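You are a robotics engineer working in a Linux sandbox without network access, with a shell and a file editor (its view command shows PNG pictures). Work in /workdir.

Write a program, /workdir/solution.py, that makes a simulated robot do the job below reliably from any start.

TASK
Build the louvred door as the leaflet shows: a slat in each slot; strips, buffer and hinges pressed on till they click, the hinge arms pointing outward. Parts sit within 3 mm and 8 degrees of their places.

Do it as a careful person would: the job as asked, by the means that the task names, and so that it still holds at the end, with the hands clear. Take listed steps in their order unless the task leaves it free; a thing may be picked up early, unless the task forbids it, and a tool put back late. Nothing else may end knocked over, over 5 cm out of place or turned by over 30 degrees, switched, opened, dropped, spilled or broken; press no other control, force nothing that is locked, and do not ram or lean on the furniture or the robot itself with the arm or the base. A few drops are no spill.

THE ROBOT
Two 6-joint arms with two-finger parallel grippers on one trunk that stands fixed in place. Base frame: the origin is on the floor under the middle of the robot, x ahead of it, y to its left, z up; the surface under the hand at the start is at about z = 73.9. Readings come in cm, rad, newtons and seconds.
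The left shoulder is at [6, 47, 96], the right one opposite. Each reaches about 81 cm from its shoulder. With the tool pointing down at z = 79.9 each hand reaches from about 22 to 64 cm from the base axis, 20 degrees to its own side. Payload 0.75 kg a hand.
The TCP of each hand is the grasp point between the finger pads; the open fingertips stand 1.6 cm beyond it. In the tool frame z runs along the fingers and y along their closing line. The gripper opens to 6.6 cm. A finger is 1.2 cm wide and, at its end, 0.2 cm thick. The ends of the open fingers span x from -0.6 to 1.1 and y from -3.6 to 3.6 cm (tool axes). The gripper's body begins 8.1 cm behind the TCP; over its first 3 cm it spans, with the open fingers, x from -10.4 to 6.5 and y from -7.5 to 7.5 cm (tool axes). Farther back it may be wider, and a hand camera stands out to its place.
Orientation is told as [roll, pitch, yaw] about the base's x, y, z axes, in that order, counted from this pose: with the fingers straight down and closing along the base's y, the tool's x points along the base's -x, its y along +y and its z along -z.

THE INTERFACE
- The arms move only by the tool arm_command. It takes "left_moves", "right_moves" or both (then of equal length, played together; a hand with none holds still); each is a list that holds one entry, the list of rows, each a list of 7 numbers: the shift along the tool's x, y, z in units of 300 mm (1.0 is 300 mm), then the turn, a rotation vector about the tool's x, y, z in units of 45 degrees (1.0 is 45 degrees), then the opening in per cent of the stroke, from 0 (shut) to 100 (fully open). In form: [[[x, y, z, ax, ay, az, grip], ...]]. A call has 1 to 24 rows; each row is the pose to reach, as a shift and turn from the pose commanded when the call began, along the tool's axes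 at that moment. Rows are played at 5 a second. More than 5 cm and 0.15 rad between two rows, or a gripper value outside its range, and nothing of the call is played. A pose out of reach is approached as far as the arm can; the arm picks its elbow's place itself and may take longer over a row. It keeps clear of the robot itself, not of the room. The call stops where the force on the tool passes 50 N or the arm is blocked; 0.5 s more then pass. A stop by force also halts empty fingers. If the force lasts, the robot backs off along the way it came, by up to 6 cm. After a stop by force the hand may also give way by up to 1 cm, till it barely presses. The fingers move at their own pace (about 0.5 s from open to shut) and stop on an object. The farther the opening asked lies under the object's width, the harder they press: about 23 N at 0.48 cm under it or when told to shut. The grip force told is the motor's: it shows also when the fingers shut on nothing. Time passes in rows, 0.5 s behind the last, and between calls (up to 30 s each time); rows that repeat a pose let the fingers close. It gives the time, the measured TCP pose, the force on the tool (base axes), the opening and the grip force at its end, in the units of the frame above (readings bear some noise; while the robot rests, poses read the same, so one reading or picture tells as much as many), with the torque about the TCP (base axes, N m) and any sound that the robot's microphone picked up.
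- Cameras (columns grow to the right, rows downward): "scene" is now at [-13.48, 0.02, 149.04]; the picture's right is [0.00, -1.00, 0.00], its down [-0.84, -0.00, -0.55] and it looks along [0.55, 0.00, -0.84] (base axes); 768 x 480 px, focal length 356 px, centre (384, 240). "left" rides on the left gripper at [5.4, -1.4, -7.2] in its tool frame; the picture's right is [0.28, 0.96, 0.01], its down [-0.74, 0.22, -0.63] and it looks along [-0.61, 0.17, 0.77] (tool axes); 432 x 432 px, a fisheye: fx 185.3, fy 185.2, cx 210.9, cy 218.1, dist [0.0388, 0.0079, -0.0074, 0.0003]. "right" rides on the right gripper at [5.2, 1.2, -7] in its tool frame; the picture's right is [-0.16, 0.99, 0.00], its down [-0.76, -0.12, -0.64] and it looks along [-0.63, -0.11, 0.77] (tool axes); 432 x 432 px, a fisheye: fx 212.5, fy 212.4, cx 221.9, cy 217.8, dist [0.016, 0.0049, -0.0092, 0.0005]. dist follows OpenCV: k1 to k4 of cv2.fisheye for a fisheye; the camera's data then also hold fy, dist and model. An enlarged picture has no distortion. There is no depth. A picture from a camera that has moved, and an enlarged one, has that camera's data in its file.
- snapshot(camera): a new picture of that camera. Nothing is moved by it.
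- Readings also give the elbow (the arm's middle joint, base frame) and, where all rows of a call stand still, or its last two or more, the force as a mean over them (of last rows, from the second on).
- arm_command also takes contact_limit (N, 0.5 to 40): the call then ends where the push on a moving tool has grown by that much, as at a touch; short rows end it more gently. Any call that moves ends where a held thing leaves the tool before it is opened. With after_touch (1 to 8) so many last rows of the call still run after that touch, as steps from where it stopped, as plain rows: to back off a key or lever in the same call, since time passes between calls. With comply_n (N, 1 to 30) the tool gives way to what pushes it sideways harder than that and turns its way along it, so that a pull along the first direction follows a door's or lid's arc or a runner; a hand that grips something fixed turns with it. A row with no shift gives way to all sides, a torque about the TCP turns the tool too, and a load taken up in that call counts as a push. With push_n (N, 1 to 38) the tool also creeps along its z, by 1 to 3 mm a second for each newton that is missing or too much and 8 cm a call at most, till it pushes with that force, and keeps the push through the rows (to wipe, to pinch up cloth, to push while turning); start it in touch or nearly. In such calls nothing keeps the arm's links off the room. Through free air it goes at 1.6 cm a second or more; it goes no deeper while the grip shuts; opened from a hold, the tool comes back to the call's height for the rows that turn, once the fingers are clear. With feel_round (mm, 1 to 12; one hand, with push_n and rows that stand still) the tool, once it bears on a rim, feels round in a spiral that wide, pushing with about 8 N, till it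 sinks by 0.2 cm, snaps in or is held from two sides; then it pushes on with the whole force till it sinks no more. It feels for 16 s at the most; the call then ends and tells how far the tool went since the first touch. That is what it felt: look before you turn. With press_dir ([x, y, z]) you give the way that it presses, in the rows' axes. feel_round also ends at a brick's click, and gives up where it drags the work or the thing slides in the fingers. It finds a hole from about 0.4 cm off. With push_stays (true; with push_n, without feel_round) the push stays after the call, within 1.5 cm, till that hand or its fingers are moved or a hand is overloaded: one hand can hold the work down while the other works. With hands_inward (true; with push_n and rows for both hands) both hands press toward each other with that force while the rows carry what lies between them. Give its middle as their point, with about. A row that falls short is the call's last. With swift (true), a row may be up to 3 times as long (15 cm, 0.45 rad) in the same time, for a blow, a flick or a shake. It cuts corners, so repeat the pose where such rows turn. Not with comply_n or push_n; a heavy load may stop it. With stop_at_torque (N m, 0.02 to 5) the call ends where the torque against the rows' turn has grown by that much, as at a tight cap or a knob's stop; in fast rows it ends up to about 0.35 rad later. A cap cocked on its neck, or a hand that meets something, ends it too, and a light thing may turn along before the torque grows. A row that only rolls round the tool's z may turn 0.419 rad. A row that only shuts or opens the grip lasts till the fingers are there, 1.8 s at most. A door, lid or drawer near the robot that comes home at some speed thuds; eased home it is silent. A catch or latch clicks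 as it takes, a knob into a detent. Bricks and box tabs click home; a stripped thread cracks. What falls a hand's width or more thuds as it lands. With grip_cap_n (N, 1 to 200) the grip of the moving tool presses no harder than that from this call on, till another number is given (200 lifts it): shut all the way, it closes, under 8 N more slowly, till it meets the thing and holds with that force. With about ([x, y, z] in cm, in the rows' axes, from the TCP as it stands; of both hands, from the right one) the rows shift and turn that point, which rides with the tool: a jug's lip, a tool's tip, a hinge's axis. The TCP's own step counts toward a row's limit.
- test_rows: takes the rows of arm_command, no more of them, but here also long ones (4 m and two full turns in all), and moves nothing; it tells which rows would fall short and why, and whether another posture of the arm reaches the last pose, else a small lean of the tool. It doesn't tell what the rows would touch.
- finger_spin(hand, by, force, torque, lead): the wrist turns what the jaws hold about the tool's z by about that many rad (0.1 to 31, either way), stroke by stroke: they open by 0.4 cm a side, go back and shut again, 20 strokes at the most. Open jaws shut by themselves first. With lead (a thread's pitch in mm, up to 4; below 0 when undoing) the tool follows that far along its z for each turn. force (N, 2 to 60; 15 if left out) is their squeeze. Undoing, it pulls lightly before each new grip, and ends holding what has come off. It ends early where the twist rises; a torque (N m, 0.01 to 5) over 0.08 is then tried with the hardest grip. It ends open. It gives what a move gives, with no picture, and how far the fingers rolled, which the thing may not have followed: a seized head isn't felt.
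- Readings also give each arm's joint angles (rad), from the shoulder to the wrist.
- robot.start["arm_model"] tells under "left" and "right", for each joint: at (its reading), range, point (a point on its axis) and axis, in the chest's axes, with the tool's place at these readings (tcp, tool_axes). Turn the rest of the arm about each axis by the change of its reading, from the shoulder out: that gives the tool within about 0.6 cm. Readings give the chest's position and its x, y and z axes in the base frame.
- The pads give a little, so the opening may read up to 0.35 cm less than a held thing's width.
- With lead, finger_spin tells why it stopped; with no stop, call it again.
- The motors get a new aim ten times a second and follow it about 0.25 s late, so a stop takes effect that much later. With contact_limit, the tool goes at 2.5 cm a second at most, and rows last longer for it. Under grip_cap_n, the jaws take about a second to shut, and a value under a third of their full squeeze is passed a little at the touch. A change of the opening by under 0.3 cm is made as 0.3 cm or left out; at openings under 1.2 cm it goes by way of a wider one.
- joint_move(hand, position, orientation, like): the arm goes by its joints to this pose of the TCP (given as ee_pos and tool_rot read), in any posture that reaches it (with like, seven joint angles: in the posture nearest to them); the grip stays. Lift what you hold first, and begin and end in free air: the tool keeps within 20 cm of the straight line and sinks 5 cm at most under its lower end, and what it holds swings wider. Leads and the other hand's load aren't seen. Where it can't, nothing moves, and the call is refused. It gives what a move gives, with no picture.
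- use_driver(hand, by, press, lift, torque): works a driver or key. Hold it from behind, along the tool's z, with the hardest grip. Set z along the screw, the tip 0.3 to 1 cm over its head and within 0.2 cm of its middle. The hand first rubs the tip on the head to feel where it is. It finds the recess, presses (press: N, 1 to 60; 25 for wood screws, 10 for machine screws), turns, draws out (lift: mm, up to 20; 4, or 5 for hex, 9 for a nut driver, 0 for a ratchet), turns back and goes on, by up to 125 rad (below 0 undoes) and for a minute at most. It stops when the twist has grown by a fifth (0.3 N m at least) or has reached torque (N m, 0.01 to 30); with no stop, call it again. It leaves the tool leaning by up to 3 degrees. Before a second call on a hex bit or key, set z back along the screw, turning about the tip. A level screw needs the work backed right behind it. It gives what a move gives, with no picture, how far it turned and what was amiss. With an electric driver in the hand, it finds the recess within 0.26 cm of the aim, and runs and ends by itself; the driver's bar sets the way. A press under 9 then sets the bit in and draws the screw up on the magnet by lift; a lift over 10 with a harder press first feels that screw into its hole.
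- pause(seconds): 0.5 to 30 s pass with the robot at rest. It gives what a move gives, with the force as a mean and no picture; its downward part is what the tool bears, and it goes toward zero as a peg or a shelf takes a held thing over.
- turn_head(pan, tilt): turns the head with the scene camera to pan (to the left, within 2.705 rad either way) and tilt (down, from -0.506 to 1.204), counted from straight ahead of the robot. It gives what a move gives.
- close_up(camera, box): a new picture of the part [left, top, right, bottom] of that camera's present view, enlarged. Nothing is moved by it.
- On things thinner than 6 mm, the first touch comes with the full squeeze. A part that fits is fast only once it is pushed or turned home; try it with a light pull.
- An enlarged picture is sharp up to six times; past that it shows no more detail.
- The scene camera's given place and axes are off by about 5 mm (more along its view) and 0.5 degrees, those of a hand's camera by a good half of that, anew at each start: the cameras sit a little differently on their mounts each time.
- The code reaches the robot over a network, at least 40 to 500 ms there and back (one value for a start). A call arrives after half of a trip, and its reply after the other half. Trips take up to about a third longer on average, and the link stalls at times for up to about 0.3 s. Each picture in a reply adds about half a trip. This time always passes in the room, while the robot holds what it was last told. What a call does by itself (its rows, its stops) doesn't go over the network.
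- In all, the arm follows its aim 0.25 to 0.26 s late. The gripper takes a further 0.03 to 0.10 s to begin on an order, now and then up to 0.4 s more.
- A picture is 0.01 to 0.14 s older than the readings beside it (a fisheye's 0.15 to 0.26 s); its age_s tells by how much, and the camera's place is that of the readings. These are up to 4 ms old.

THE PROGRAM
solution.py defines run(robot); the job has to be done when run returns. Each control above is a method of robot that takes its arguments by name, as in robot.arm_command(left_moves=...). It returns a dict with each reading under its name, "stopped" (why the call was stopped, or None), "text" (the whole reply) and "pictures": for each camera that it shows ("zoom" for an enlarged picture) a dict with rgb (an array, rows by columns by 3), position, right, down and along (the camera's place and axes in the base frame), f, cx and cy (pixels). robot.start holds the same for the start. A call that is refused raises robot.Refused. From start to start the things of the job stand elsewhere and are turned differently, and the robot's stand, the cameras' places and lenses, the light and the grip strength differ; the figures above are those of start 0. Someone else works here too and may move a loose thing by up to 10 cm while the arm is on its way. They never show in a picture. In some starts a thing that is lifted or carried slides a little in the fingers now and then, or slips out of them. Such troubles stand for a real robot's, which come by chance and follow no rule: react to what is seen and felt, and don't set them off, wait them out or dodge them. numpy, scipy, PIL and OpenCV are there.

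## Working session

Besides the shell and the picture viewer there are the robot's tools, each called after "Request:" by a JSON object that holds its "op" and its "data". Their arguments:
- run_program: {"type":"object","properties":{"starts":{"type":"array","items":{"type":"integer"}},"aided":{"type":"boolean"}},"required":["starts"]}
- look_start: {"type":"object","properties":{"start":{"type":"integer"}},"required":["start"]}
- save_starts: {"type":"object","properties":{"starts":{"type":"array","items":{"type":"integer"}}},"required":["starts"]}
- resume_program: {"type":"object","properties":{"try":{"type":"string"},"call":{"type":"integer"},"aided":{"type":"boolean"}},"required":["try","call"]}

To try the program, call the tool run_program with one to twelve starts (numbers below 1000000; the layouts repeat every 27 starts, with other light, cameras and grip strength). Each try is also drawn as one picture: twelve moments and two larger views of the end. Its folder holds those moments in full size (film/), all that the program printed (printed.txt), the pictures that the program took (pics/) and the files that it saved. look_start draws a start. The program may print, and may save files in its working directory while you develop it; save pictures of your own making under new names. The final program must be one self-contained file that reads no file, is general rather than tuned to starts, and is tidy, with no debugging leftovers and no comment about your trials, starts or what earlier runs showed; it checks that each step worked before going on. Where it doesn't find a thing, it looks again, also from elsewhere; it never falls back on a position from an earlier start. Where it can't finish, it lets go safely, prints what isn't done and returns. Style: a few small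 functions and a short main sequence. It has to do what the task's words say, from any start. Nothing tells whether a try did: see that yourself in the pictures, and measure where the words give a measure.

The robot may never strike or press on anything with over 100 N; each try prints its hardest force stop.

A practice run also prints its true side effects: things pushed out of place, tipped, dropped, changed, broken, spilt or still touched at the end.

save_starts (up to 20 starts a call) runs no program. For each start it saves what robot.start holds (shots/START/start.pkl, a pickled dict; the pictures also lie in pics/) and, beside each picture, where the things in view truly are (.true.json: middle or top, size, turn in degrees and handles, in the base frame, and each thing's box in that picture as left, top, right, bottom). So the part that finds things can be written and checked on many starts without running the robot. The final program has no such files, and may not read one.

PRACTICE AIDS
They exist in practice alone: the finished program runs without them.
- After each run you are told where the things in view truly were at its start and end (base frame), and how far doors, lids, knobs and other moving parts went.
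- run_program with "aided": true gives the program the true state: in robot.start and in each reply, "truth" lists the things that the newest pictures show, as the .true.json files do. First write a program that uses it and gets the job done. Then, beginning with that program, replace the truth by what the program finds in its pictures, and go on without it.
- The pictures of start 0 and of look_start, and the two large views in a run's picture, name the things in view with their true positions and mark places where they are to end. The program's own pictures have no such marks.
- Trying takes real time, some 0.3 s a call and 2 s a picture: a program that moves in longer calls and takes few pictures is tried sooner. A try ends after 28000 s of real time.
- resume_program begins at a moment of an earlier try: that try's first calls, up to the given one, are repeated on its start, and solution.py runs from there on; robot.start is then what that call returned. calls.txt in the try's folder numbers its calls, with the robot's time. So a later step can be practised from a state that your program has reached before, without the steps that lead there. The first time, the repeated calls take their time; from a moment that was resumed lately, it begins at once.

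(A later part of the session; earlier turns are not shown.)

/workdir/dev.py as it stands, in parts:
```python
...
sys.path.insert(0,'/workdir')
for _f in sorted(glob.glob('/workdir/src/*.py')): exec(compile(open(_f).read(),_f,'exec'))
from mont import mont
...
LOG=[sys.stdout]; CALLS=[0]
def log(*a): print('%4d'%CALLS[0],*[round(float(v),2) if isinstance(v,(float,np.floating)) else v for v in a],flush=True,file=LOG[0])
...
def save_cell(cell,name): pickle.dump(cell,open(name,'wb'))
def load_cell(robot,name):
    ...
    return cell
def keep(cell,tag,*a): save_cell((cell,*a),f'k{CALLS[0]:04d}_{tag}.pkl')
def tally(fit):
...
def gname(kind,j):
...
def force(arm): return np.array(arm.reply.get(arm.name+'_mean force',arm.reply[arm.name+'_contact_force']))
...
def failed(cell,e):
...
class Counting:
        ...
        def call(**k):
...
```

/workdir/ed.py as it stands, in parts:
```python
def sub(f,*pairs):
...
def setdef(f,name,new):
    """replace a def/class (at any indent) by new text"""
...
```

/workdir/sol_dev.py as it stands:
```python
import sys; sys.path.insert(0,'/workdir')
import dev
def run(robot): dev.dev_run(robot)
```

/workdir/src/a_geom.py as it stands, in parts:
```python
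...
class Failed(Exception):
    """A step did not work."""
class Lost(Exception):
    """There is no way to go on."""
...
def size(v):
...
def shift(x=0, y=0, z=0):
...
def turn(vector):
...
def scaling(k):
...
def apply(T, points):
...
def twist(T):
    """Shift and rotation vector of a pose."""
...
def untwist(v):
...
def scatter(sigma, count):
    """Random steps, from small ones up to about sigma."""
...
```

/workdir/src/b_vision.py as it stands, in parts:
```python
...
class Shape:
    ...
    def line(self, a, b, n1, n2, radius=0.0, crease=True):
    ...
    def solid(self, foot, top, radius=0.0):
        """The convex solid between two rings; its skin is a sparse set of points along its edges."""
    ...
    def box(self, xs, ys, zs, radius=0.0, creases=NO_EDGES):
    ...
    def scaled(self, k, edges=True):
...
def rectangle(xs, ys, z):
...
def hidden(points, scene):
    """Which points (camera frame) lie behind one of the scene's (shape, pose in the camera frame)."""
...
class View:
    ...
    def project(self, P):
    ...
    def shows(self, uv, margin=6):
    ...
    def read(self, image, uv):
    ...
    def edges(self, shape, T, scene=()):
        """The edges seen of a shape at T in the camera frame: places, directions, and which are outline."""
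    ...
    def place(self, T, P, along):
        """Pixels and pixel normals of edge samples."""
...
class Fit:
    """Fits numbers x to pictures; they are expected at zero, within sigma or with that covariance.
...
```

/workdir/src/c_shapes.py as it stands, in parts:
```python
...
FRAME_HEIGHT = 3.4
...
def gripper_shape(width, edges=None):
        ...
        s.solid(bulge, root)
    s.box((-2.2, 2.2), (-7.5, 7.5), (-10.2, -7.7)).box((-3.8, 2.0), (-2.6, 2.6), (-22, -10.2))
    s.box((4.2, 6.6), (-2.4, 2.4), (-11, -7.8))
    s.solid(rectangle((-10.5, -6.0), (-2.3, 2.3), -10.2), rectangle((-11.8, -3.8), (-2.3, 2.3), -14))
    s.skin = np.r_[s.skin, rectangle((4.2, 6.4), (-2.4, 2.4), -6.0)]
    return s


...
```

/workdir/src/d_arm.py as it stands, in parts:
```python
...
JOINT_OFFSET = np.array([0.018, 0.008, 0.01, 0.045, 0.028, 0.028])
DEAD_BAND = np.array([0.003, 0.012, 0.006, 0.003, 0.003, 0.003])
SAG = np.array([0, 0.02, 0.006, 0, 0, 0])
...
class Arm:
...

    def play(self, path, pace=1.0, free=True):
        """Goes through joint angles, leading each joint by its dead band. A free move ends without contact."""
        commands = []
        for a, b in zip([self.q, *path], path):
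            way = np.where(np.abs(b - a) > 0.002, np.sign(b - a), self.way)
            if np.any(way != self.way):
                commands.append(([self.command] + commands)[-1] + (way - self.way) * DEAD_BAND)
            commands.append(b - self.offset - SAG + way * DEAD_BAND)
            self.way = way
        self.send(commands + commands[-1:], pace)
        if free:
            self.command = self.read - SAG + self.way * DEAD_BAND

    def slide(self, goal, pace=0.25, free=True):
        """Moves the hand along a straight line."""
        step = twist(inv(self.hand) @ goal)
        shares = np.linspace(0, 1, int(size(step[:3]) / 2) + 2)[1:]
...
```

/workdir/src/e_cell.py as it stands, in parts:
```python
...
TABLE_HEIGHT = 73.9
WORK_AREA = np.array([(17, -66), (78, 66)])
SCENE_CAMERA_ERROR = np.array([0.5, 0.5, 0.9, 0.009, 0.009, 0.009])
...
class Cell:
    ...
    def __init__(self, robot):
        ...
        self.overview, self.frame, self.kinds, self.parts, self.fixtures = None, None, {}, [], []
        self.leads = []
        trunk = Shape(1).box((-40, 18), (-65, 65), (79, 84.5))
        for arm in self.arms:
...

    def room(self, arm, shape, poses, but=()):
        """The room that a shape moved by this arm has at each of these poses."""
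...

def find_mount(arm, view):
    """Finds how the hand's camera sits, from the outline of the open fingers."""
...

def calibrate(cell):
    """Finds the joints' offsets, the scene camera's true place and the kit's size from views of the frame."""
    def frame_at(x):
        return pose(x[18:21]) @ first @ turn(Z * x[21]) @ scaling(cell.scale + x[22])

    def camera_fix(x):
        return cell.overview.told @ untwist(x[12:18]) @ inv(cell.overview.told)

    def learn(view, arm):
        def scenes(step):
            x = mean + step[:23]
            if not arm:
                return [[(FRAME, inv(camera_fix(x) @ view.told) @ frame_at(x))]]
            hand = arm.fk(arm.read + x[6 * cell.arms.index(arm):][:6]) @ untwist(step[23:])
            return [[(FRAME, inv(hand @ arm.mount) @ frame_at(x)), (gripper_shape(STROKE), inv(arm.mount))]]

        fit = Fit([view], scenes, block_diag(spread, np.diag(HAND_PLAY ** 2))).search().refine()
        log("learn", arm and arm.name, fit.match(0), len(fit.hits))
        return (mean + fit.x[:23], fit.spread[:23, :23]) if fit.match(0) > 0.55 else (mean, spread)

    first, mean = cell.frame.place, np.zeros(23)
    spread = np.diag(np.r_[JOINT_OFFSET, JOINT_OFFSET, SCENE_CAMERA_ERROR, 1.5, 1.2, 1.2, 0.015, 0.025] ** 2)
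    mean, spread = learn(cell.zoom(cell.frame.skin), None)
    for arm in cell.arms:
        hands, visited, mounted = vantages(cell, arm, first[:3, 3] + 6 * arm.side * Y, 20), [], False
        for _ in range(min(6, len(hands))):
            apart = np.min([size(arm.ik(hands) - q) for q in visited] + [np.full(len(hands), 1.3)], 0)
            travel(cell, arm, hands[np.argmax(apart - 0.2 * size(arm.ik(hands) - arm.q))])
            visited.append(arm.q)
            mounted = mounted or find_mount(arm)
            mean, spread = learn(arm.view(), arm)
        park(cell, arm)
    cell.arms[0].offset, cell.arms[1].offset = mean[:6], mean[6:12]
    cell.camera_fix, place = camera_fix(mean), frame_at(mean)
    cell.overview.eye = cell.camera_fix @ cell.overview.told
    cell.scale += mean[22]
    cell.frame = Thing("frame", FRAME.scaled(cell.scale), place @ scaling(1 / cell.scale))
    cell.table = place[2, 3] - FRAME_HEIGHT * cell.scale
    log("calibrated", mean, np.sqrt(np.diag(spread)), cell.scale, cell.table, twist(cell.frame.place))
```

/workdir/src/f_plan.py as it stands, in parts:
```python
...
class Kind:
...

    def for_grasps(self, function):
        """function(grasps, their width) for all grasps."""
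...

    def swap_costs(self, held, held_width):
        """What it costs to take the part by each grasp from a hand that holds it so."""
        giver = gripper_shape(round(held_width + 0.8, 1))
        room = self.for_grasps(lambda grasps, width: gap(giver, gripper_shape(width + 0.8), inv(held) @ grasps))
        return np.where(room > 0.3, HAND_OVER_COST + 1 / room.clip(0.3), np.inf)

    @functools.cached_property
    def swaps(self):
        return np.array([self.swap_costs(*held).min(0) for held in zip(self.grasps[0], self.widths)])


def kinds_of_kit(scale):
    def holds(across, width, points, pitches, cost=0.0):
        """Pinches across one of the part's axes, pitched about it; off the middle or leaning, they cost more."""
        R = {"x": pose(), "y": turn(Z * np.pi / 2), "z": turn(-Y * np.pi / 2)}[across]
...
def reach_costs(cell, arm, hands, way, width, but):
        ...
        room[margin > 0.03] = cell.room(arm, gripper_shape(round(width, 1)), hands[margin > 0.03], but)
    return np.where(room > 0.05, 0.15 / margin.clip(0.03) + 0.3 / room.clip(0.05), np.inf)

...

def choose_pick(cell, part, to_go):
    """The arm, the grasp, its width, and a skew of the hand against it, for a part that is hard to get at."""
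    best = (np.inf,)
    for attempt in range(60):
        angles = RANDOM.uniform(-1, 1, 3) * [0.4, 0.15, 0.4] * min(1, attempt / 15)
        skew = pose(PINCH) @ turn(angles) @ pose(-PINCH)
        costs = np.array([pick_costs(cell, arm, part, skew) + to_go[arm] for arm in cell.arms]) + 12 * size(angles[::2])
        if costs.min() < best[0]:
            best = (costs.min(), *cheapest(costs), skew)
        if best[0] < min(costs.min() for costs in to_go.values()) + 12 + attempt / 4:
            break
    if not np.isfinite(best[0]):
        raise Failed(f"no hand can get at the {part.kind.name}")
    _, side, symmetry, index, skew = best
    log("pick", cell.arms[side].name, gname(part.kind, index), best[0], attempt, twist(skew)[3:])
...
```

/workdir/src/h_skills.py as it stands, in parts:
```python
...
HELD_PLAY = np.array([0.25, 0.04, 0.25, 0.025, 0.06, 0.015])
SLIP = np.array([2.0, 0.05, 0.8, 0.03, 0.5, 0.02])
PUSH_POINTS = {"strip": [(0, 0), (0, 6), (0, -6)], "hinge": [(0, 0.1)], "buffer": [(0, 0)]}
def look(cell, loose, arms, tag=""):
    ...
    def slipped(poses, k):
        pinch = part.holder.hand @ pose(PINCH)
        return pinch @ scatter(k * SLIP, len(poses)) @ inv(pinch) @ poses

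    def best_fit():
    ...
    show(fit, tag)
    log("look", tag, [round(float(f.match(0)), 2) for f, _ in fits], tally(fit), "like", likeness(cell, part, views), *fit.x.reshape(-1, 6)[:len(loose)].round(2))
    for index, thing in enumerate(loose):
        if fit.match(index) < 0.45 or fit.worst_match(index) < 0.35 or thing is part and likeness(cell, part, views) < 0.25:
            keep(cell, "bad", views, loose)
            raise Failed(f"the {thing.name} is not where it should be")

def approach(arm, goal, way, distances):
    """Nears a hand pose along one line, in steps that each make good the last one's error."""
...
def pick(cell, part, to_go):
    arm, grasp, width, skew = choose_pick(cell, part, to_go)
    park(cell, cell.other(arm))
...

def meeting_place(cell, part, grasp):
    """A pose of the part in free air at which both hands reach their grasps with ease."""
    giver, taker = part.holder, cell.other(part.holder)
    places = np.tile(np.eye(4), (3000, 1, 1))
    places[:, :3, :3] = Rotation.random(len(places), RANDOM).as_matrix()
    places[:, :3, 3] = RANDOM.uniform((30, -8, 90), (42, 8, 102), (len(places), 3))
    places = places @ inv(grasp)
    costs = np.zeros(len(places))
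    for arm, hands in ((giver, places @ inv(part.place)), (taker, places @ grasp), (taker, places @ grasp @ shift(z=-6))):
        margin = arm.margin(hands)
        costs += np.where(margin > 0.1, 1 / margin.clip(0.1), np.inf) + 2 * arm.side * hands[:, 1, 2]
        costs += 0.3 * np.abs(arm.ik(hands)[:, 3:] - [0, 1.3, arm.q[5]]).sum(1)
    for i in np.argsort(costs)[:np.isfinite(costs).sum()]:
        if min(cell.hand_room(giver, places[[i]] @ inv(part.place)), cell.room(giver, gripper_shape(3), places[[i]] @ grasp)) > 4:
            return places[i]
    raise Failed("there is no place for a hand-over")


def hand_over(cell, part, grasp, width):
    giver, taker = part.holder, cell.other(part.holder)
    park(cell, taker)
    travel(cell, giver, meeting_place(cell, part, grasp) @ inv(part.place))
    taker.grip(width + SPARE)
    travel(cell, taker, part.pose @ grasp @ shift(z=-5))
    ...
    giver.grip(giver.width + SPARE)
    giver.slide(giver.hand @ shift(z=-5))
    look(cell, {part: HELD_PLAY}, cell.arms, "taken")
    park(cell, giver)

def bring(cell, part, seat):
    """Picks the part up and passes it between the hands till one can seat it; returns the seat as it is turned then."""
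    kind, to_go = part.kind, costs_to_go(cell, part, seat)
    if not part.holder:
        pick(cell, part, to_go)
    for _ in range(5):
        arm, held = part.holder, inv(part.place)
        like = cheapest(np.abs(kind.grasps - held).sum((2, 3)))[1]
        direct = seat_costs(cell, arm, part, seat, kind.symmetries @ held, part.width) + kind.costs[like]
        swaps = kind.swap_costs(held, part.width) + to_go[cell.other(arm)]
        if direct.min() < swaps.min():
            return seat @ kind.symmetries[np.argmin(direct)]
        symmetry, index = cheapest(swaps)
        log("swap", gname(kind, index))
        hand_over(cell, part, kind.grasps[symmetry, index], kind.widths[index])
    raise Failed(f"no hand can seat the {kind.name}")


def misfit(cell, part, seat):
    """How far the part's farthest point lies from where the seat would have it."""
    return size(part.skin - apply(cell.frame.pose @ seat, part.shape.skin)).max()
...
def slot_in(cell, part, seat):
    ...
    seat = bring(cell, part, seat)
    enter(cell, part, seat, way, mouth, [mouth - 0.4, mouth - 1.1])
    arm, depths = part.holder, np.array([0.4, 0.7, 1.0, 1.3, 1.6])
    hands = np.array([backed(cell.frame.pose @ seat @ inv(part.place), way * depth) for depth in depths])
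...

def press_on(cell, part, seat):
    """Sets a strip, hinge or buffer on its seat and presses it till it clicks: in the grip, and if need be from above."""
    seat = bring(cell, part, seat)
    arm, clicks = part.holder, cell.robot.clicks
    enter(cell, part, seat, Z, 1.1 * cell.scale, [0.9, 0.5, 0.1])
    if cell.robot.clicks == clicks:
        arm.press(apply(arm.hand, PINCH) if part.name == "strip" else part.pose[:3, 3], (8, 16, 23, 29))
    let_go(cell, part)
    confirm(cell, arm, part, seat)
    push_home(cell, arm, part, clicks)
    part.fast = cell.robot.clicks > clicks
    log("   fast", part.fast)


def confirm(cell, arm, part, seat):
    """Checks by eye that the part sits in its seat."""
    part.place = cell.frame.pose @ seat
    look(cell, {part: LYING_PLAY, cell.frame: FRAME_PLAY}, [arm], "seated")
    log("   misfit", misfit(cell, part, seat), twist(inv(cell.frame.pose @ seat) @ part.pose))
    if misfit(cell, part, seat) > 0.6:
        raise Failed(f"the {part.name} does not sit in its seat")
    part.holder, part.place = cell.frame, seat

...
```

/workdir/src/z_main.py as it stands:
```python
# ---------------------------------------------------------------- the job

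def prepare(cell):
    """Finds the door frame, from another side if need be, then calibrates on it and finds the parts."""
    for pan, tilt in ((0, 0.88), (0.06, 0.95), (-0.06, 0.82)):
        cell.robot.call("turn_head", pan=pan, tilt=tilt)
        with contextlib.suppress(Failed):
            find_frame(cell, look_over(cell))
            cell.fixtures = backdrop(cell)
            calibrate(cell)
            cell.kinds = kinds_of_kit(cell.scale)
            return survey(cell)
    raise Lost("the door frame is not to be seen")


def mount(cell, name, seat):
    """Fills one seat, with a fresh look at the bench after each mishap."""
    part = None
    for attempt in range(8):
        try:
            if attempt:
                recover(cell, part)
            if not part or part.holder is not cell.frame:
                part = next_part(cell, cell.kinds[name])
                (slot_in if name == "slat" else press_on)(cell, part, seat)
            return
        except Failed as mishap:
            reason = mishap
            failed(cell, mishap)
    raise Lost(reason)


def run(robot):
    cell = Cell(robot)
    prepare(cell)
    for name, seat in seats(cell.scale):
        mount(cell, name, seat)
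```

View /workdir/v.png

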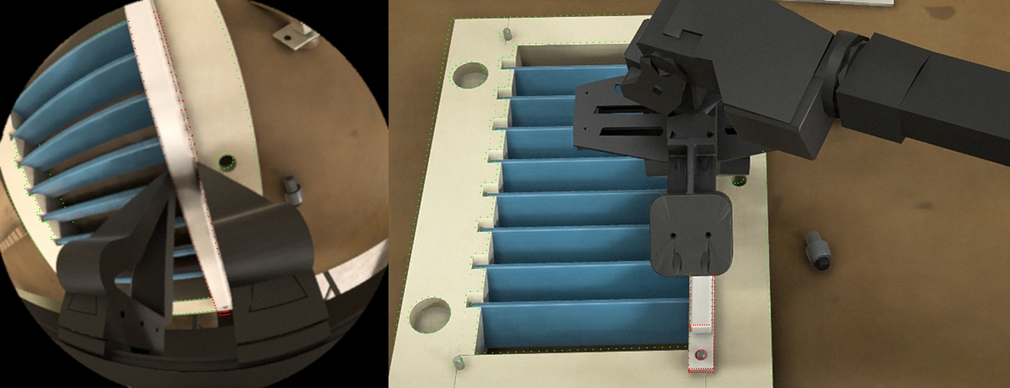

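```bash
cd /workdir && cat > slips.py <<'EOF'
import re,glob,sys
for f in sorted(g for p in sys.argv[1:] for g in glob.glob(f'runs/{p}_start*/log.txt')):
    out=[]
    for l in open(f):
        w=l.split()
        if '=====' in l: cur=w[2]
        if len(w)>2 and w[1]=='look' and w[2] in('lifted','meet','taken','hover','in') and 'like' in l:
            v=[float(x) for x in re.search(r'like \S+ \[(.*?)\]',l).group(1).split()]; m=eval(re.search(r'\[.*?\]',l).group())
            if max(abs(v[0]),abs(v[2]))>.33 or abs(v[4])>.08 or (len(m)>1 and m[1]>m[0]+.08): out.append(f'{w[0]} {cur} {w[2]} {m} {v[0]},{v[2]},{v[4]}')
        if 'not between' in l or 'TEXT' in l and 'snap' not in l and 'force on' not in l: out.append(l.strip()[:90])
    if out: print(f[5:16],'; '.join(out)[:420])
EOF
python slips.py 019 020 021 022; df -h /workdir | tail -1; nproc
```

```text
/dev/vda        252G  6.4G   75G   8% /
2Traceback (most recent call last):
  File "/workdir/slips.py", line 8, in <module>
    v=[float(x) for x in re.search(r'like \S+ \[(.*?)\]',l).group(1).split()]; m=eval(re.search(r'\[.*?\]',l).group())
                                                                                 ~~~~^^^^^^^^^^^^^^^^^^^^^^^^^^^^^^^^^
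  File "<string>", line 1
    [ 0.184 -0.013 -0.053  0.01   0.004  0.003]
      ^^^^^^^^^^^^^^^^^^^^^^^^^
SyntaxError: invalid syntax. Perhaps you forgot a comma?
```

```bash
cd /workdir && python slips.py 022
```

```text
022_start0/ 565 strip lifted [0.82] 0.41,-0.07,0.02
022_start1/ 834 hinge taken [0.68] -0.37,0.21,-0.0
022_start4/ 138 slat lifted [0.73, 0.74] -0.35,0.19,0.01; 210 slat meet [0.78] 0.34,-0.09,-0.0; 274 slat meet [0.78] 0.35,-0.33,-0.07; 411 slat meet [0.53, 0.78] -0.01,-0.04,-0.0; 462 slat lifted [0.75, 0.78] 0.11,-0.37,-0.07; 471 slat meet [0.47, 0.8] -0.04,0.01,-0.0
022_start6/ 75 slat lifted [0.81] -0.26,0.59,0.05; 85 slat meet [0.61, 0.6] -0.1,-0.77,-0.07; 137 slat lifted [0.42, 0.6] -0.03,-0.19,-0.03; 156 slat meet [0.5, 0.61] -0.04,0.12,0.03; 161 FAILED the slat is not between the right fingers; 182 slat meet [0.31, 0.43] 0.18,0.01,0.02; 243 slat meet [0.41, 0.32] 0.11,0.05,0.09
022_start7/ 447 slat meet [0.82] -0.06,0.6,0.17
022_start8/ 135 slat lifted [0.87] -0.09,0.34,0.01
022_start9/ 382 slat meet [0.84] -0.11,-0.35,0.01; 441 slat meet [0.81] -0.23,-0.36,0.0
```

```bash
cd /workdir && rm -rf bak/src_026 && cp -r src bak/src_026 && cat > e1.py <<'EOF'
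from ed import *
# ---- vision
setdef('src/b_vision.py','gap','''
def clearance(shape, points):
    """How far the nearest of the points (or of each set of them) lies outside a shape."""
    flat = np.c_[points.reshape(-1, 3), np.ones(points.size // 3)].T.astype(np.float32, order="C")
    least = np.min([(planes.astype(np.float32) @ flat).max(0) for planes in shape.solids], 0)
    return least.reshape(points.shape[:-1]).min(-1)


def gap(a, b, T):
    """The room between shapes a and b, where b lies at T (or at each of many T) in a's frame."""
    return np.minimum(clearance(a, apply(T, b.skin)), clearance(b, apply(inv(T), a.skin)))
''')
sub('src/c_shapes.py','''    s.box((-2.2, 2.2), (-7.5, 7.5), (-10.2, -7.7)).box((-3.8, 2.0), (-2.6, 2.6), (-22, -10.2))
    s.box((4.2, 6.6), (-2.4, 2.4), (-11, -7.8))
    s.solid(rectangle((-10.5, -6.0), (-2.3, 2.3), -10.2), rectangle((-11.8, -3.8), (-2.3, 2.3), -14))
    s.skin = np.r_[s.skin, rectangle((4.2, 6.4), (-2.4, 2.4), -6.0)]
''','''    s.box((-4.2, 2.5), (-3.0, 3.0), (-22, -10.2))
    s.step = 0.3
    s.box((-2.6, 2.6), (-8.0, 8.0), (-12.5, -7.6)).box((4.0, 7.0), (-2.8, 2.8), (-11.4, -7.8))
    s.solid(rectangle((-11.0, -5.6), (-2.9, 2.9), -9.5), rectangle((-12.5, -3.6), (-2.9, 2.9), -14.5))
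    s.skin = np.r_[s.skin, rectangle((4.0, 6.8), (-2.7, 2.7), -5.6)]
''')
# ---- arm
sub('src/d_arm.py','np.array([0.003, 0.012, 0.006, 0.003, 0.003, 0.003])','np.array([0.0015, 0.011, 0.0055, 0.0015, 0.0015, 0.0015])')
setdef('src/d_arm.py','play','''
    def play(self, path, pace=1.0, free=True):
        """Goes through joint angles, leading each joint by its dead band. A free move ends without contact."""
        commands, before = [], self.read
        for a, b in zip([self.q, *path], path):
            way = np.where(np.abs(b - a) > 0.002, np.sign(b - a), self.way)
            if np.any(way != self.way):
                commands.append(([self.command] + commands)[-1] + (way - self.way) * DEAD_BAND)
            commands.append(b - self.offset - SAG + way * DEAD_BAND)
            self.way = way
        self.send(commands + commands[-1:], pace)
        if free:
            stuck = np.abs(self.read - before) < 0.0015
            self.way = np.where(stuck, ((self.command - self.read + SAG) / DEAD_BAND).clip(-1, 1), self.way)
            self.command = self.read - SAG + self.way * DEAD_BAND
''')
setdef('src/d_arm.py','slide','''
    def slide(self, goal, free=True):
        """Moves the hand along a straight line; the shorter that is, the slower."""
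        step = twist(inv(self.hand) @ goal)
        shares = np.linspace(0, 1, int(size(step[:3]) / 2) + 2)[1:]
        path = self.ik(np.array([self.hand @ untwist(step * k) for k in shares]))
        self.play(list(path), np.clip(size(step[:3]) / 10, 0.09, 0.25), free)
''')
# ---- cell
sub('src/e_cell.py','WORK_AREA = np.array([(17, -66), (78, 66)])','WORK_AREA = np.array([(17, -66), (82, 66)])',
'        self.leads = []\n','        self.leads, self.mishaps = [], 0\n',
'''    def room(self, arm, shape, poses, but=()):''','''    def varied(self, costs):
        """Costs with a share of chance that grows with each mishap, so that another way is tried."""
        return costs + RANDOM.exponential(2 * self.mishaps, np.shape(costs)[-1])

    def room(self, arm, shape, poses, but=()):''')
setdef('src/e_cell.py','find_mount','''
def tour(cell, arm):
    """Pictures of the frame from postures that differ much, and the joint angles of each."""
    hands, views, postures = vantages(cell, arm, cell.frame.pose[:3, 3] + 6 * arm.side * Y, 20), [], []
    for _ in range(min(6, len(hands))):
        apart = np.min([size(arm.ik(hands) - q) for q in postures] + [np.full(len(hands), 1.3)], 0)
        travel(cell, arm, hands[np.argmax(apart - 0.2 * size(arm.ik(hands) - arm.q))])
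        views.append(arm.view())
        postures.append(arm.read)
    park(cell, arm)
    return views, postures


def find_mount(arm, views):
    """Finds how the hand's camera sits, from the outline of the open fingers."""
    def fit_from(first):
        return Fit(views, lambda x: [[(fingers, inv(first @ untwist(x)))]] * len(views), MOUNT_ERROR).search().refine()

    fingers, firsts = gripper_shape(STROKE, False), [arm.mount @ shift(z=z) for z in np.linspace(-1.6, 1.6, 9)]
    fit, first = max(((fit_from(first), first) for first in firsts), key=lambda pair: pair[0].match(0))
    log("mount", fit.match(0), twist(inv(arm.mount) @ first @ untwist(fit.x)))
    arm.mount = first @ untwist(fit.x)
''')
setdef('src/e_cell.py','calibrate','''
def calibrate(cell):
    """Finds the joints' offsets, the scene camera's true place and the kit's size from views of the frame."""
    def frame_at(x):
        return pose(x[18:21]) @ cell.frame.place @ turn(Z * x[21]) @ scaling(cell.scale + x[22])

    def camera_fix(x):
        return cell.overview.told @ untwist(x[12:18]) @ inv(cell.overview.told)

    def learn(view, read=None):
        def scenes(step):
            x, arm = mean + step[:23], view.arm
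            if not arm:
                return [[(FRAME, inv(camera_fix(x) @ view.told) @ frame_at(x))]]
            hand = arm.fk(read + x[6 * cell.arms.index(arm):][:6]) @ untwist(step[23:])
            return [[(FRAME, inv(hand @ arm.mount) @ frame_at(x)), (gripper_shape(STROKE), inv(arm.mount))]]

        fit = Fit([view], scenes, block_diag(spread, np.diag(HAND_PLAY ** 2))).search().refine()
        log("learn", view.arm and view.arm.name, fit.match(0), len(fit.hits))
        if fit.match(0) > 0.55:
            mean[:], spread[:] = mean + fit.x[:23], fit.spread[:23, :23]
        return fit.match(0)

    mean = np.zeros(23)
    spread = np.diag(np.r_[JOINT_OFFSET, JOINT_OFFSET, SCENE_CAMERA_ERROR, 1.5, 1.2, 1.2, 0.015, 0.025] ** 2)
    before = learn(cell.zoom(cell.frame.skin))
    tours = [tour(cell, arm) for arm in cell.arms]
    if learn(cell.zoom(cell.frame.skin)) < max(0.55, 0.85 * before):
        raise Failed("the door frame has been moved")
    for arm, (views, postures) in zip(cell.arms, tours):
        find_mount(arm, views[::2])
        if sum(learn(*shot) > 0.55 for shot in zip(views, postures)) < 4:
            raise Failed(f"the {arm.name} camera does not make out the door frame")
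    cell.arms[0].offset, cell.arms[1].offset = mean[:6], mean[6:12]
    cell.camera_fix, place = camera_fix(mean), frame_at(mean)
    cell.overview.eye = cell.camera_fix @ cell.overview.told
    cell.scale += mean[22]
    cell.frame = Thing("frame", FRAME.scaled(cell.scale), place @ scaling(1 / cell.scale))
    cell.table = place[2, 3] - FRAME_HEIGHT * cell.scale
    log("calibrated", mean, cell.scale, cell.table, twist(cell.frame.place))
''')
# ---- plan
setdef('src/f_plan.py','swap_costs','''
    def swap_costs(self, held, held_width):
        """What it costs to take the part by each grasp from a hand that holds it so; each hand is open in its turn."""
        def room(grasps, width):
            least = np.full(grasps.shape[:2], np.inf)
            for widths in ((held_width, width), (held_width, width + SPARE), (held_width + SPARE, width)):
                if (free := least > 0.35).any():
                    giver, taker = (gripper_shape(round(w, 1)) for w in widths)
                    least[free] = np.minimum(least[free], gap(giver, taker, inv(held) @ grasps[free]))
            return least

        rooms = self.for_grasps(room)
        return np.where(rooms > 0.35, HAND_OVER_COST + 1.3 / rooms.clip(0.35), np.inf)
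''')
sub('src/f_plan.py','''    return np.where(room > 0.05, 0.15 / margin.clip(0.03) + 0.3 / room.clip(0.05), np.inf)''',
'''    stretch = (1.1 - arm.ik(hands)[..., 2]).clip(0)
    return np.where(room > 0.05, 0.15 / margin.clip(0.03) + 0.3 / room.clip(0.05) + 4 * stretch ** 2, np.inf)''',
'''pick_costs(cell, arm, part, skew) + to_go[arm] for arm in cell.arms]) + 12 * size(angles[::2])''',
'''pick_costs(cell, arm, part, skew) for arm in cell.arms]) + to_go + 12 * size(angles[::2])''',
'''    best = (np.inf,)
''','''    best, to_go = (np.inf,), np.array([[cell.varied(to_go[arm])] for arm in cell.arms])
''',
'''min(costs.min() for costs in to_go.values()) + 12''','''to_go.min() + 12''')
EOF
python e1.py && cat t10.py | head -30
```

```text
from dev import *
for s in map(int,sys.argv[1:]):
    cell=offline_cell(s); t0=time.time(); out=[]
    for name,seat in seats(cell.scale):
        c=[p for p in cell.parts if p.kind.name==name and not getattr(p,'done',0)]
        if not c: out.append(name+'?'); continue
        part=c[0]; K=part.kind
        V=costs_to_go(cell,part,seat)
        pc=np.array([pick_costs(cell,a,part) for a in cell.arms]); sc=np.array([K.for_grasps(functools.partial(seat_costs,cell,a,part,seat))+2*K.costs for a in cell.arms])
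        tot=pc+np.array([V[a] for a in cell.arms])[:,None]
        f=lambda c:'LR'[np.unravel_index(np.argmin(c),c.shape)[0]]+'%.0f'%c.min()
        out.append(f"{name[:2]}:{f(pc+K.costs)}>{f(sc)}={tot.min():.0f}")
        part.place=cell.frame.pose@seat; part.done=1
    print(s,twist(cell.frame.pose)[[0,1,5]].round(1),' '.join(out),'%.0fs'%(time.time()-t0),flush=True)
```

```bash
cd /workdir && cat > e2.py <<'EOF'
from ed import *
F='src/g_find.py'
setdef(F,'likeness','''
def evidence(cell, thing, view):
    """How well a view's colours suit a thing where it is taken to be, how well each edge sample does, and how many are hidden."""
    others = scene_of(other for other in cell.things() if other is not thing) + view.bodies
    unseen = functools.partial(hidden, scene=[(shape, inv(view.eye) @ T) for shape, T in others])
    paint, T = LOOKS[thing.name].paint, inv(view.eye) @ thing.pose
    P, along, rim = view.edges(thing.shape, T)
    seen = ~unseen(apply(T, P))
    colours = painted(view, thing.shape, paint, thing.pose[None], lambda P: unseen(P) | ~view.shows(view.project(P)), 0.6)
    return colours[0], edged(view, paint, *view.place(T, P[seen], along[seen]), rim[seen], 2.0), np.sum(~seen)


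def likeness(cell, thing, views):
    """All that in one figure (0 to 1); what is hidden counts a little against the thing."""
    found = [evidence(cell, thing, view) for view in views]
    expected = 3 + sum(len(edges) + 0.2 * unseen / len(views) for _, edges, unseen in found)
    return sum(colours * edges.sum() for colours, edges, _ in found) / expected
''')
F='src/h_skills.py'
sub(F,'SLIP = np.array([2.0, 0.05, 0.8, 0.03, 0.5, 0.02])','SLIP = np.array([2.0, 0.02, 0.8, 0.01, 0.5, 0.01])',
'''        return pinch @ scatter(k * SLIP, len(poses)) @ inv(pinch) @ poses
''','''        poses = pinch @ scatter(k * SLIP, len(poses)) @ inv(pinch) @ poses
        return poses[clearance(part.shape, (inv(poses) @ pinch)[:, None, :3, 3]) < 0.3]
''',
'''"like", likeness(cell, part, views), *fit''','''"like", min(evidence(cell, part, view)[0] for view in views), *fit''',
'''    for index, thing in enumerate(loose):
        if fit.match(index) < 0.45 or fit.worst_match(index) < 0.35 or thing is part and likeness(cell, part, views) < 0.25:
''','''    keep(cell, tag + part.name, views, loose)
    for index, thing in enumerate(loose):
        miscoloured = thing is part and min(evidence(cell, part, view)[0] for view in views) < 0.2
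        if fit.match(index) < (0.45 if thing is part else 0.55) or fit.worst_match(index) < 0.27 or miscoloured:
''')
setdef(F,'approach','''
def approach(arm, goal, way, distances, points=PINCH[None], within=0.25):
    """Nears a hand pose along one line, in steps that each make good the last one's error, till the points are in line."""
    for distance in distances:
        arm.slide(backed(goal, way * distance))
    for _ in range(3):
        if size(np.cross(apply(arm.hand, points) - apply(goal, points), way)).max() > within:
            arm.slide(backed(goal, way * distances[-1]))
    log("   err", distance, twist(inv(backed(goal, way * distance)) @ arm.hand), arm.q[2])
''')
setdef(F,'meeting_place','''
def meeting_place(cell, part, grasp):
    """A pose of the part in free air at which both hands reach their grasps with ease, and the scene camera sees it."""
    def cost_of(i):
        hands = [places[[i]] @ inv(part.place), places[[i]] @ grasp @ shift(z=-3)]
        if min(cell.hand_room(giver, hands[0]), cell.room(giver, gripper_shape(3), hands[1])) < 4:
            return np.inf
        back = inv(cell.overview.eye)
        return costs[i] + 5 * hidden(apply(back @ places[i], part.shape.skin), [(gripper_shape(3), back @ T[0]) for T in hands]).mean()

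    giver, taker = part.holder, cell.other(part.holder)
    places = np.tile(np.eye(4), (6000, 1, 1))
    places[:, :3, :3] = Rotation.random(len(places), RANDOM).as_matrix()
    places[:, :3, 3] = RANDOM.uniform((30, -8, 90), (42, 8, 102), (len(places), 3))
    places = places @ inv(grasp)
    costs = cell.varied(np.zeros(len(places)))
    for arm, hands in ((giver, places @ inv(part.place)), (taker, places @ grasp), (taker, places @ grasp @ shift(z=-6))):
        margin = arm.margin(hands)
        costs += np.where(margin > 0.1, 1 / margin.clip(0.1), np.inf) + 2 * arm.side * hands[:, 1, 2]
        costs += 0.3 * np.abs(arm.ik(hands)[:, 3:] - [0, 1.3, arm.q[5]]).sum(1)
    best = np.argsort(costs)[:25]
    return places[best[cheapest([cost_of(i) for i in best], "there is no place for a hand-over")]]
''')
sub(F,'''    giver.slide(giver.hand @ shift(z=-5))
''','''    clear = giver.hand @ shift(z=-5)
    giver.slide(clear)
    if size(giver.hand[:3, 3] - clear[:3, 3]) > 2.5:
        raise Failed(f"the {giver.name} hand has not come free")
''')
setdef(F,'bring','''
def bring(cell, part, seat):
    """Picks the part up and passes it between the hands till one can seat it; returns the seat as it is turned then."""
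    kind, to_go = part.kind, costs_to_go(cell, part, seat)
    distrust = 4 * cell.mishaps if part.holder else 0
    if not part.holder:
        pick(cell, part, to_go)
    for _ in range(5):
        arm, held = part.holder, inv(part.place)
        like = np.argmin(np.abs(kind.grasps - held).sum((2, 3)).min(0))
        direct = seat_costs(cell, arm, part, seat, kind.symmetries @ held, part.width) + kind.costs[like]
        swaps = kind.swap_costs(held, part.width) + to_go[cell.other(arm)]
        if direct.min() + distrust < swaps.min():
            return seat @ kind.symmetries[np.argmin(direct)]
        symmetry, index = cheapest(cell.varied(swaps), f"no hand can take the {kind.name} over")
        log("swap", gname(kind, index), direct.min(), swaps.min())
        hand_over(cell, part, kind.grasps[symmetry, index], kind.widths[index])
        distrust = -1
    raise Failed(f"no hand can seat the {kind.name}")
''')
setdef(F,'misfit','''
def misfit(cell, arm, part, seat, way, tag=""):
    """Measures by eye how far the part lies from its seat at most: along the way in, and across it."""
    look(cell, {part: 0.7 * HELD_PLAY if part.holder else LYING_PLAY, cell.frame: FRAME_PLAY}, [arm], tag)
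    offsets = part.skin - apply(cell.frame.pose @ seat, part.shape.skin)
    log("   misfit", np.abs(offsets @ way).max(), size(np.cross(offsets, way)).max(), twist(inv(cell.frame.pose @ seat) @ part.pose))
    return np.abs(offsets @ way).max(), size(np.cross(offsets, way)).max()
''')
setdef(F,'enter','''
def entries(cell, part, seat, way, mouth, depths):
    """Lines the held part up over the seat's mouth, leads it in till it meets something, and yields its misfit; and so again."""
    def goal(height=0.0):
        return backed(cell.frame.pose @ seat @ inv(part.place), way * height)

    arm = part.holder
    park(cell, cell.other(arm))
    travel(cell, arm, goal(mouth + 3))
    for _ in range(5):
        for heights in ([mouth + 1.7], [mouth + 1.1, mouth + 0.7]):
            approach(arm, goal(), way, heights, within=1)
            misfit(cell, arm, part, seat, way, "hover")
        approach(arm, goal(), way, [mouth + 0.25], apply(part.place, part.shape.skin), 0.12)
        for depth in depths:
            arm.slide(goal(depth), free=False)
            log("   rel", depth, twist(inv(cell.frame.pose @ seat) @ part.pose), force(arm))
            if (arm.hand - goal(depth))[:3, 3] @ way > 0.5:
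                break
        yield misfit(cell, arm, part, seat, way, "in")
        arm.slide(backed(arm.hand, way * 2.5))
    raise Failed(f"the {part.name} does not go in")
''')
sub(F,'''    enter(cell, part, seat, way, mouth, [mouth - 0.4, mouth - 1.1])
''','''    for height, aside in entries(cell, part, seat, way, mouth, [mouth - 0.3, mouth - 0.75, mouth - 1.2]):
        if height < mouth - 0.75 and aside < 0.45:
            break
''')
setdef(F,'press_on','''
def press_on(cell, part, seat):
    """Sets a strip, hinge or buffer on its seat and presses it till it clicks: in the grip, and if need be from above."""
    seat = bring(cell, part, seat)
    arm, clicks, mouth = part.holder, cell.robot.clicks, 1.1 * cell.scale
    for height, _ in entries(cell, part, seat, Z, mouth, [0.9, 0.5, 0.1]):
        if cell.robot.clicks == clicks and height < mouth - 0.25:
            arm.press(apply(arm.hand, PINCH) if part.name == "strip" else part.pose[:3, 3], (8, 16, 23, 29))
        if cell.robot.clicks > clicks or height < 0.6:
            break
    let_go(cell, part)
    confirm(cell, arm, part, seat)
    push_home(cell, arm, part, clicks)
    part.fast = cell.robot.clicks > clicks
    log("   fast", part.fast)
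''')
setdef(F,'confirm','''
def confirm(cell, arm, part, seat):
    """Checks by eye that the part sits in its seat."""
    part.place = cell.frame.pose @ seat
    if max(misfit(cell, arm, part, seat, Z, "seated")) > 0.6:
        raise Failed(f"the {part.name} does not sit in its seat")
    part.holder, part.place = cell.frame, seat
''')
setdef('src/f_plan.py','cheapest','''
def cheapest(costs, complaint):
    """The index of the least cost."""
    if not np.isfinite(costs).any():
        raise Failed(complaint)
    return np.unravel_index(np.argmin(costs), np.shape(costs))
''')
setdef('src/f_plan.py','choose_pick','''
def choose_pick(cell, part, to_go):
    """The arm, the grasp, its width, and a skew of the hand against it, for a part that is hard to get at."""
    skews, costs, later = [], [], np.array([[cell.varied(to_go[arm])] for arm in cell.arms])
    for attempt in range(60):
        angles = RANDOM.uniform(-1, 1, 3) * [0.4, 0.15, 0.4] * min(1, attempt / 15)
        skews.append(pose(PINCH) @ turn(angles) @ pose(-PINCH))
        costs.append([pick_costs(cell, arm, part, skews[-1]) for arm in cell.arms] + later + 12 * size(angles[::2]))
        if np.min(costs) < later.min() + 12 + attempt / 4:
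            break
    attempt, side, symmetry, index = cheapest(costs, f"no hand can get at the {part.kind.name}")
    log("pick", cell.arms[side].name, gname(part.kind, index), np.min(costs), attempt, twist(skews[attempt])[3:])
    return cell.arms[side], part.kind.grasps[symmetry, index], part.kind.widths[index], skews[attempt]
''')
sub('dev.py',"def keep(cell,tag,*a): save_cell(","KEEP={'wide','bad','about','instrip','inhinge','inbuffer'}\ndef keep(cell,tag,*a): tag in KEEP and save_cell(")
EOF
python e2.py && cat > t29.py <<'EOF'
from dev import *
for k in (.93,1.07):
    K=kinds_of_kit(k)
    for n,kind in K.items():
        t=time.time(); s=kind.swaps; print(k,n,kind.grasps.shape[:2],'free %.2f'%np.isfinite(s).mean(),'dead',np.sum(~np.isfinite(s).any(1)),'min %.1f'%s.min(),'%.0fs'%(time.time()-t))
print(len(gripper_shape(1.0).skin))
EOF
python t29.py
```

```text
0.93 slat (4, 59) free 0.82 dead 0 min 3.2 1s
0.93 strip (2, 76) free 0.58 dead 0 min 3.1 1s
0.93 hinge (1, 160) free 0.17 dead 2 min 3.5 2s
0.93 buffer (24, 33) free 0.04 dead 12 min 4.9 1s
1.07 slat (4, 57) free 0.84 dead 0 min 3.1 1s
1.07 strip (2, 74) free 0.63 dead 0 min 3.1 1s
1.07 hinge (1, 162) free 0.21 dead 0 min 3.3 1s
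1.07 buffer (24, 33) free 0.10 dead 8 min 4.4 1s
332
```

```bash
cd /workdir && cat > e3.py <<'EOF'
from ed import *
F='src/h_skills.py'
s=open(F).read().rstrip('\n')+'''


def put_down(cell, part):
    """Lays a held part on a free spot of the bench, as low as it will lie."""
    arm, hands = part.holder, np.tile(np.eye(4), (4000, 1, 1))
    hands[:, :3, :3] = Rotation.random(len(hands), RANDOM).as_matrix()
    hands[:, :2, 3] = RANDOM.uniform((28, 0), (58, 50), (len(hands), 2)) * [1, arm.side]
    hands[:, 2, 3] = cell.table + 0.2 - apply(hands @ part.place, part.shape.skin)[..., 2].min(1)
    hands = hands[arm.margin(hands) > 0.2]
    free = (cell.hand_room(arm, hands) > 0.1) & (cell.hand_room(arm, backed(hands, Z)) > 1.1)
    heights = apply(hands @ part.place, part.shape.skin)[..., 2].mean(1)
    goal = hands[cheapest(np.where(free, heights, np.inf), f"there is no room to lay the {part.name} down")]
    travel(cell, arm, backed(goal, 4 * Z))
    approach(arm, goal, Z, (2, 0.7, 0))
    let_go(cell, part)


'''
open(F,'w').write(s)
open('src/z_main.py','w').write('''# ---------------------------------------------------------------- the job

def prepare(cell):
    """Finds the door frame, from another side if need be, then calibrates on it and finds the parts."""
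    for pan, tilt in ((0, 0.88), (0, 0.9), (0.06, 0.95), (-0.06, 0.82)):
        cell.robot.call("turn_head", pan=pan, tilt=tilt)
        try:
            find_frame(cell, look_over(cell))
            cell.fixtures = backdrop(cell)
            calibrate(cell)
            cell.kinds = kinds_of_kit(cell.scale)
            return survey(cell)
        except Failed as mishap:
            reason = mishap
            failed(cell, mishap)
    raise Lost(reason)


def mount(cell, name, seat):
    """Fills one seat, with a fresh look at the bench after each mishap."""
    part, cell.mishaps = None, 0
    checkpoint(cell, name)
    while not part or part.holder is not cell.frame:
        try:
            if cell.mishaps:
                recover(cell, part)
            part = next_part(cell, cell.kinds[name])
            (slot_in if name == "slat" else press_on)(cell, part, seat)
        except Failed as mishap:
            failed(cell, mishap)
            cell.mishaps += 1
            if cell.mishaps == 8:
                raise Lost(mishap) from None


def clear_hands(cell):
    """Lays down what is still held, and takes the hands away."""
    for part in cell.held_by(*cell.arms):
        with contextlib.suppress(Failed):
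            put_down(cell, part)
    with contextlib.suppress(Failed):
        retreat(cell)


def report(cell):
    done = collections.Counter(part.name for part in cell.parts if part.fast)
    left = collections.Counter(name for name, _ in seats(cell.scale)) - done
    print("Not done: " + ", ".join(f"{count} x {name}" for name, count in left.items()) if left else "The door is built.")


def run(robot):
    cell = Cell(robot)
    try:
        prepare(cell)
        for name, seat in seats(cell.scale):
            mount(cell, name, seat)
    except Lost as reason:
        print(f"Stopped: {reason}.")
    clear_hands(cell)
    report(cell)
''')
setdef(F,'recover','''
def retreat(cell):
    """Gets both hands clear and parks them, the empty one first."""
    for arm in sorted(cell.arms, key=lambda arm: len(cell.held_by(arm))):
        if arm.opening == 0 and not cell.held_by(arm):
            arm.grip(arm.width + SPARE)
        if cell.hand_room(arm, arm.hand[None]) < 3:
            withdraw(cell, arm)
        park(cell, arm)


def recover(cell, part):
    """After a mishap with a part: sees whether it is still held, gets the hands clear, and looks the bench over anew."""
    if part and part.holder in cell.arms:
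        part.holder.grip(0)
        if part.holder.width < 0.15:
            part.place, part.holder = part.pose, None
            cell.parts.remove(part)
            cell.leads.append(part)
    retreat(cell)
    survey(cell)
    if part and not part.holder and missing(cell, part.kind):
        hunt(cell, part.kind, part.pose)
''')
sub(F,'''    let_go(cell, part)
    confirm(cell, arm, part, seat)


def push_home''','''    let_go(cell, part)
    confirm(cell, arm, part, seat)
    part.fast = True


def push_home''',
'''    push_home(cell, arm, part, clicks)
    part.fast''','''    for point in PUSH_POINTS[part.name] * 2:
        if cell.robot.clicks == clicks:
            with contextlib.suppress(Failed):
                push_home(arm, apply(part.pose, np.r_[point, part.shape.skin[:, 2].max()]))
    part.fast''')
setdef(F,'push_home','''
def push_home(arm, point):
    """Presses on the top of a seated part with the shut fingers."""
    fingers = apply(arm.hand, gripper_shape(0).skin)
    goal = backed(arm.hand, point - fingers[fingers[:, 2] < fingers[:, 2].min() + 0.1].mean(0))
    if arm.margin(backed(goal, 2 * Z)) > 0:
        arm.slide(backed(goal, 2.5 * Z))
        arm.grip(0)
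        approach(arm, goal, Z, (1.5, 0.8, 0.3), within=0.12)
        arm.slide(goal, free=False)
        arm.press(point, (6, 14, 22, 28, 32, 35, 38, 41))
        arm.slide(backed(goal, 2.5 * Z))
''')
setdef('dev.py','dev_run','''
def checkpoint(cell,name): save_cell(cell,f'cell{CALLS[0]}.pkl'); log('=====',name,len(cell.held_by(cell.frame)))
def dev_run(robot,resume=None,call=0,count=13):
    robot=Counting(robot); LOG[0]=open('log.txt','w'); t=time.time(); CALLS[0]=call
    if not resume: run(robot)
    else:
        cell=load_cell(robot,f'/workdir/runs/{resume}/cell{call}.pkl'); cell.mishaps=0
        try:
            for name,seat in seats(cell.scale)[len(cell.held_by(cell.frame)):][:count]: mount(cell,name,seat)
        except Lost as e: print('LOST',e); log('LOST',e)
        clear_hands(cell); report(cell)
    print('real %d cpu %d'%(time.time()-t,time.process_time()))
''')
EOF
python e3.py && python -m pyflakes --version; cat > build.py <<'EOF'
"""src/*.py -> final.py without the development calls"""
import glob,re,sys
s='\n\n\n'.join(open(f).read().strip('\n') for f in sorted(glob.glob('/workdir/src/*.py')))+'\n'
s='\n'.join(l for l in s.split('\n') if not re.match(r'\s*(log|show|show_things|trace|keep|failed|checkpoint)\(',l))
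s=s.replace(', tag="")',')').replace(', tag)',')')
s=re.sub(r', "(pick|lifted|meet|taken|hover|in|seated)"\)',')',s)
compile(s,'final','exec'); open('/workdir/final.py','w').write(s); print(s.count('\n'),'lines')
import symtable,builtins
top=symtable.symtable(s,'f','exec'); known={x.get_name() for x in top.get_symbols() if x.is_assigned() or x.is_imported()}; used=set()
def walk(t):
    for x in t.get_symbols():
        if x.is_global() and x.is_referenced(): used.add(x.get_name())
        if t.get_type()=='function' and x.is_local() and not x.is_referenced() and x.get_name()!='_' and not any(x.get_name() in c.get_identifiers() for c in t.get_children()): print('unused',t.get_name(),x.get_name())
    for c in t.get_children(): walk(c)
walk(top); print('undefined',used-known-set(dir(builtins)),'unused',known-used)
EOF
python build.py | grep -v "genexpr"
```

```text
1695 lines
unused clearance flat
unused read self
unused edge_distance edges
unused worst_match views
unused worst_match lengthwise
unused press point
unused held_by holders
unused bodies self
unused panorama left
unused panorama top
unused panorama j
unused fit live
unused scenes world
unused scenes back
unused hand_room hands
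unused hand_room but
unused holds width
unused holds pitches
unused holds cost
unused holds R
unused choose_pick to_go
unused costs_to_go seat
unused costs_to_go kind
unused likeness cell
unused likeness thing
unused meeting_place cost_of
unused withdraw cell
unused withdraw way
undefined set() unused {'TIP', 'run'}
python3.13: No module named pyflakes
```

```bash
cd /workdir && sed -i "/x.is_local()/d" build.py && sed -i '/^TIP = /d' src/c_shapes.py && cp sol_dev.py solution.py
```

```text
(no output)
```

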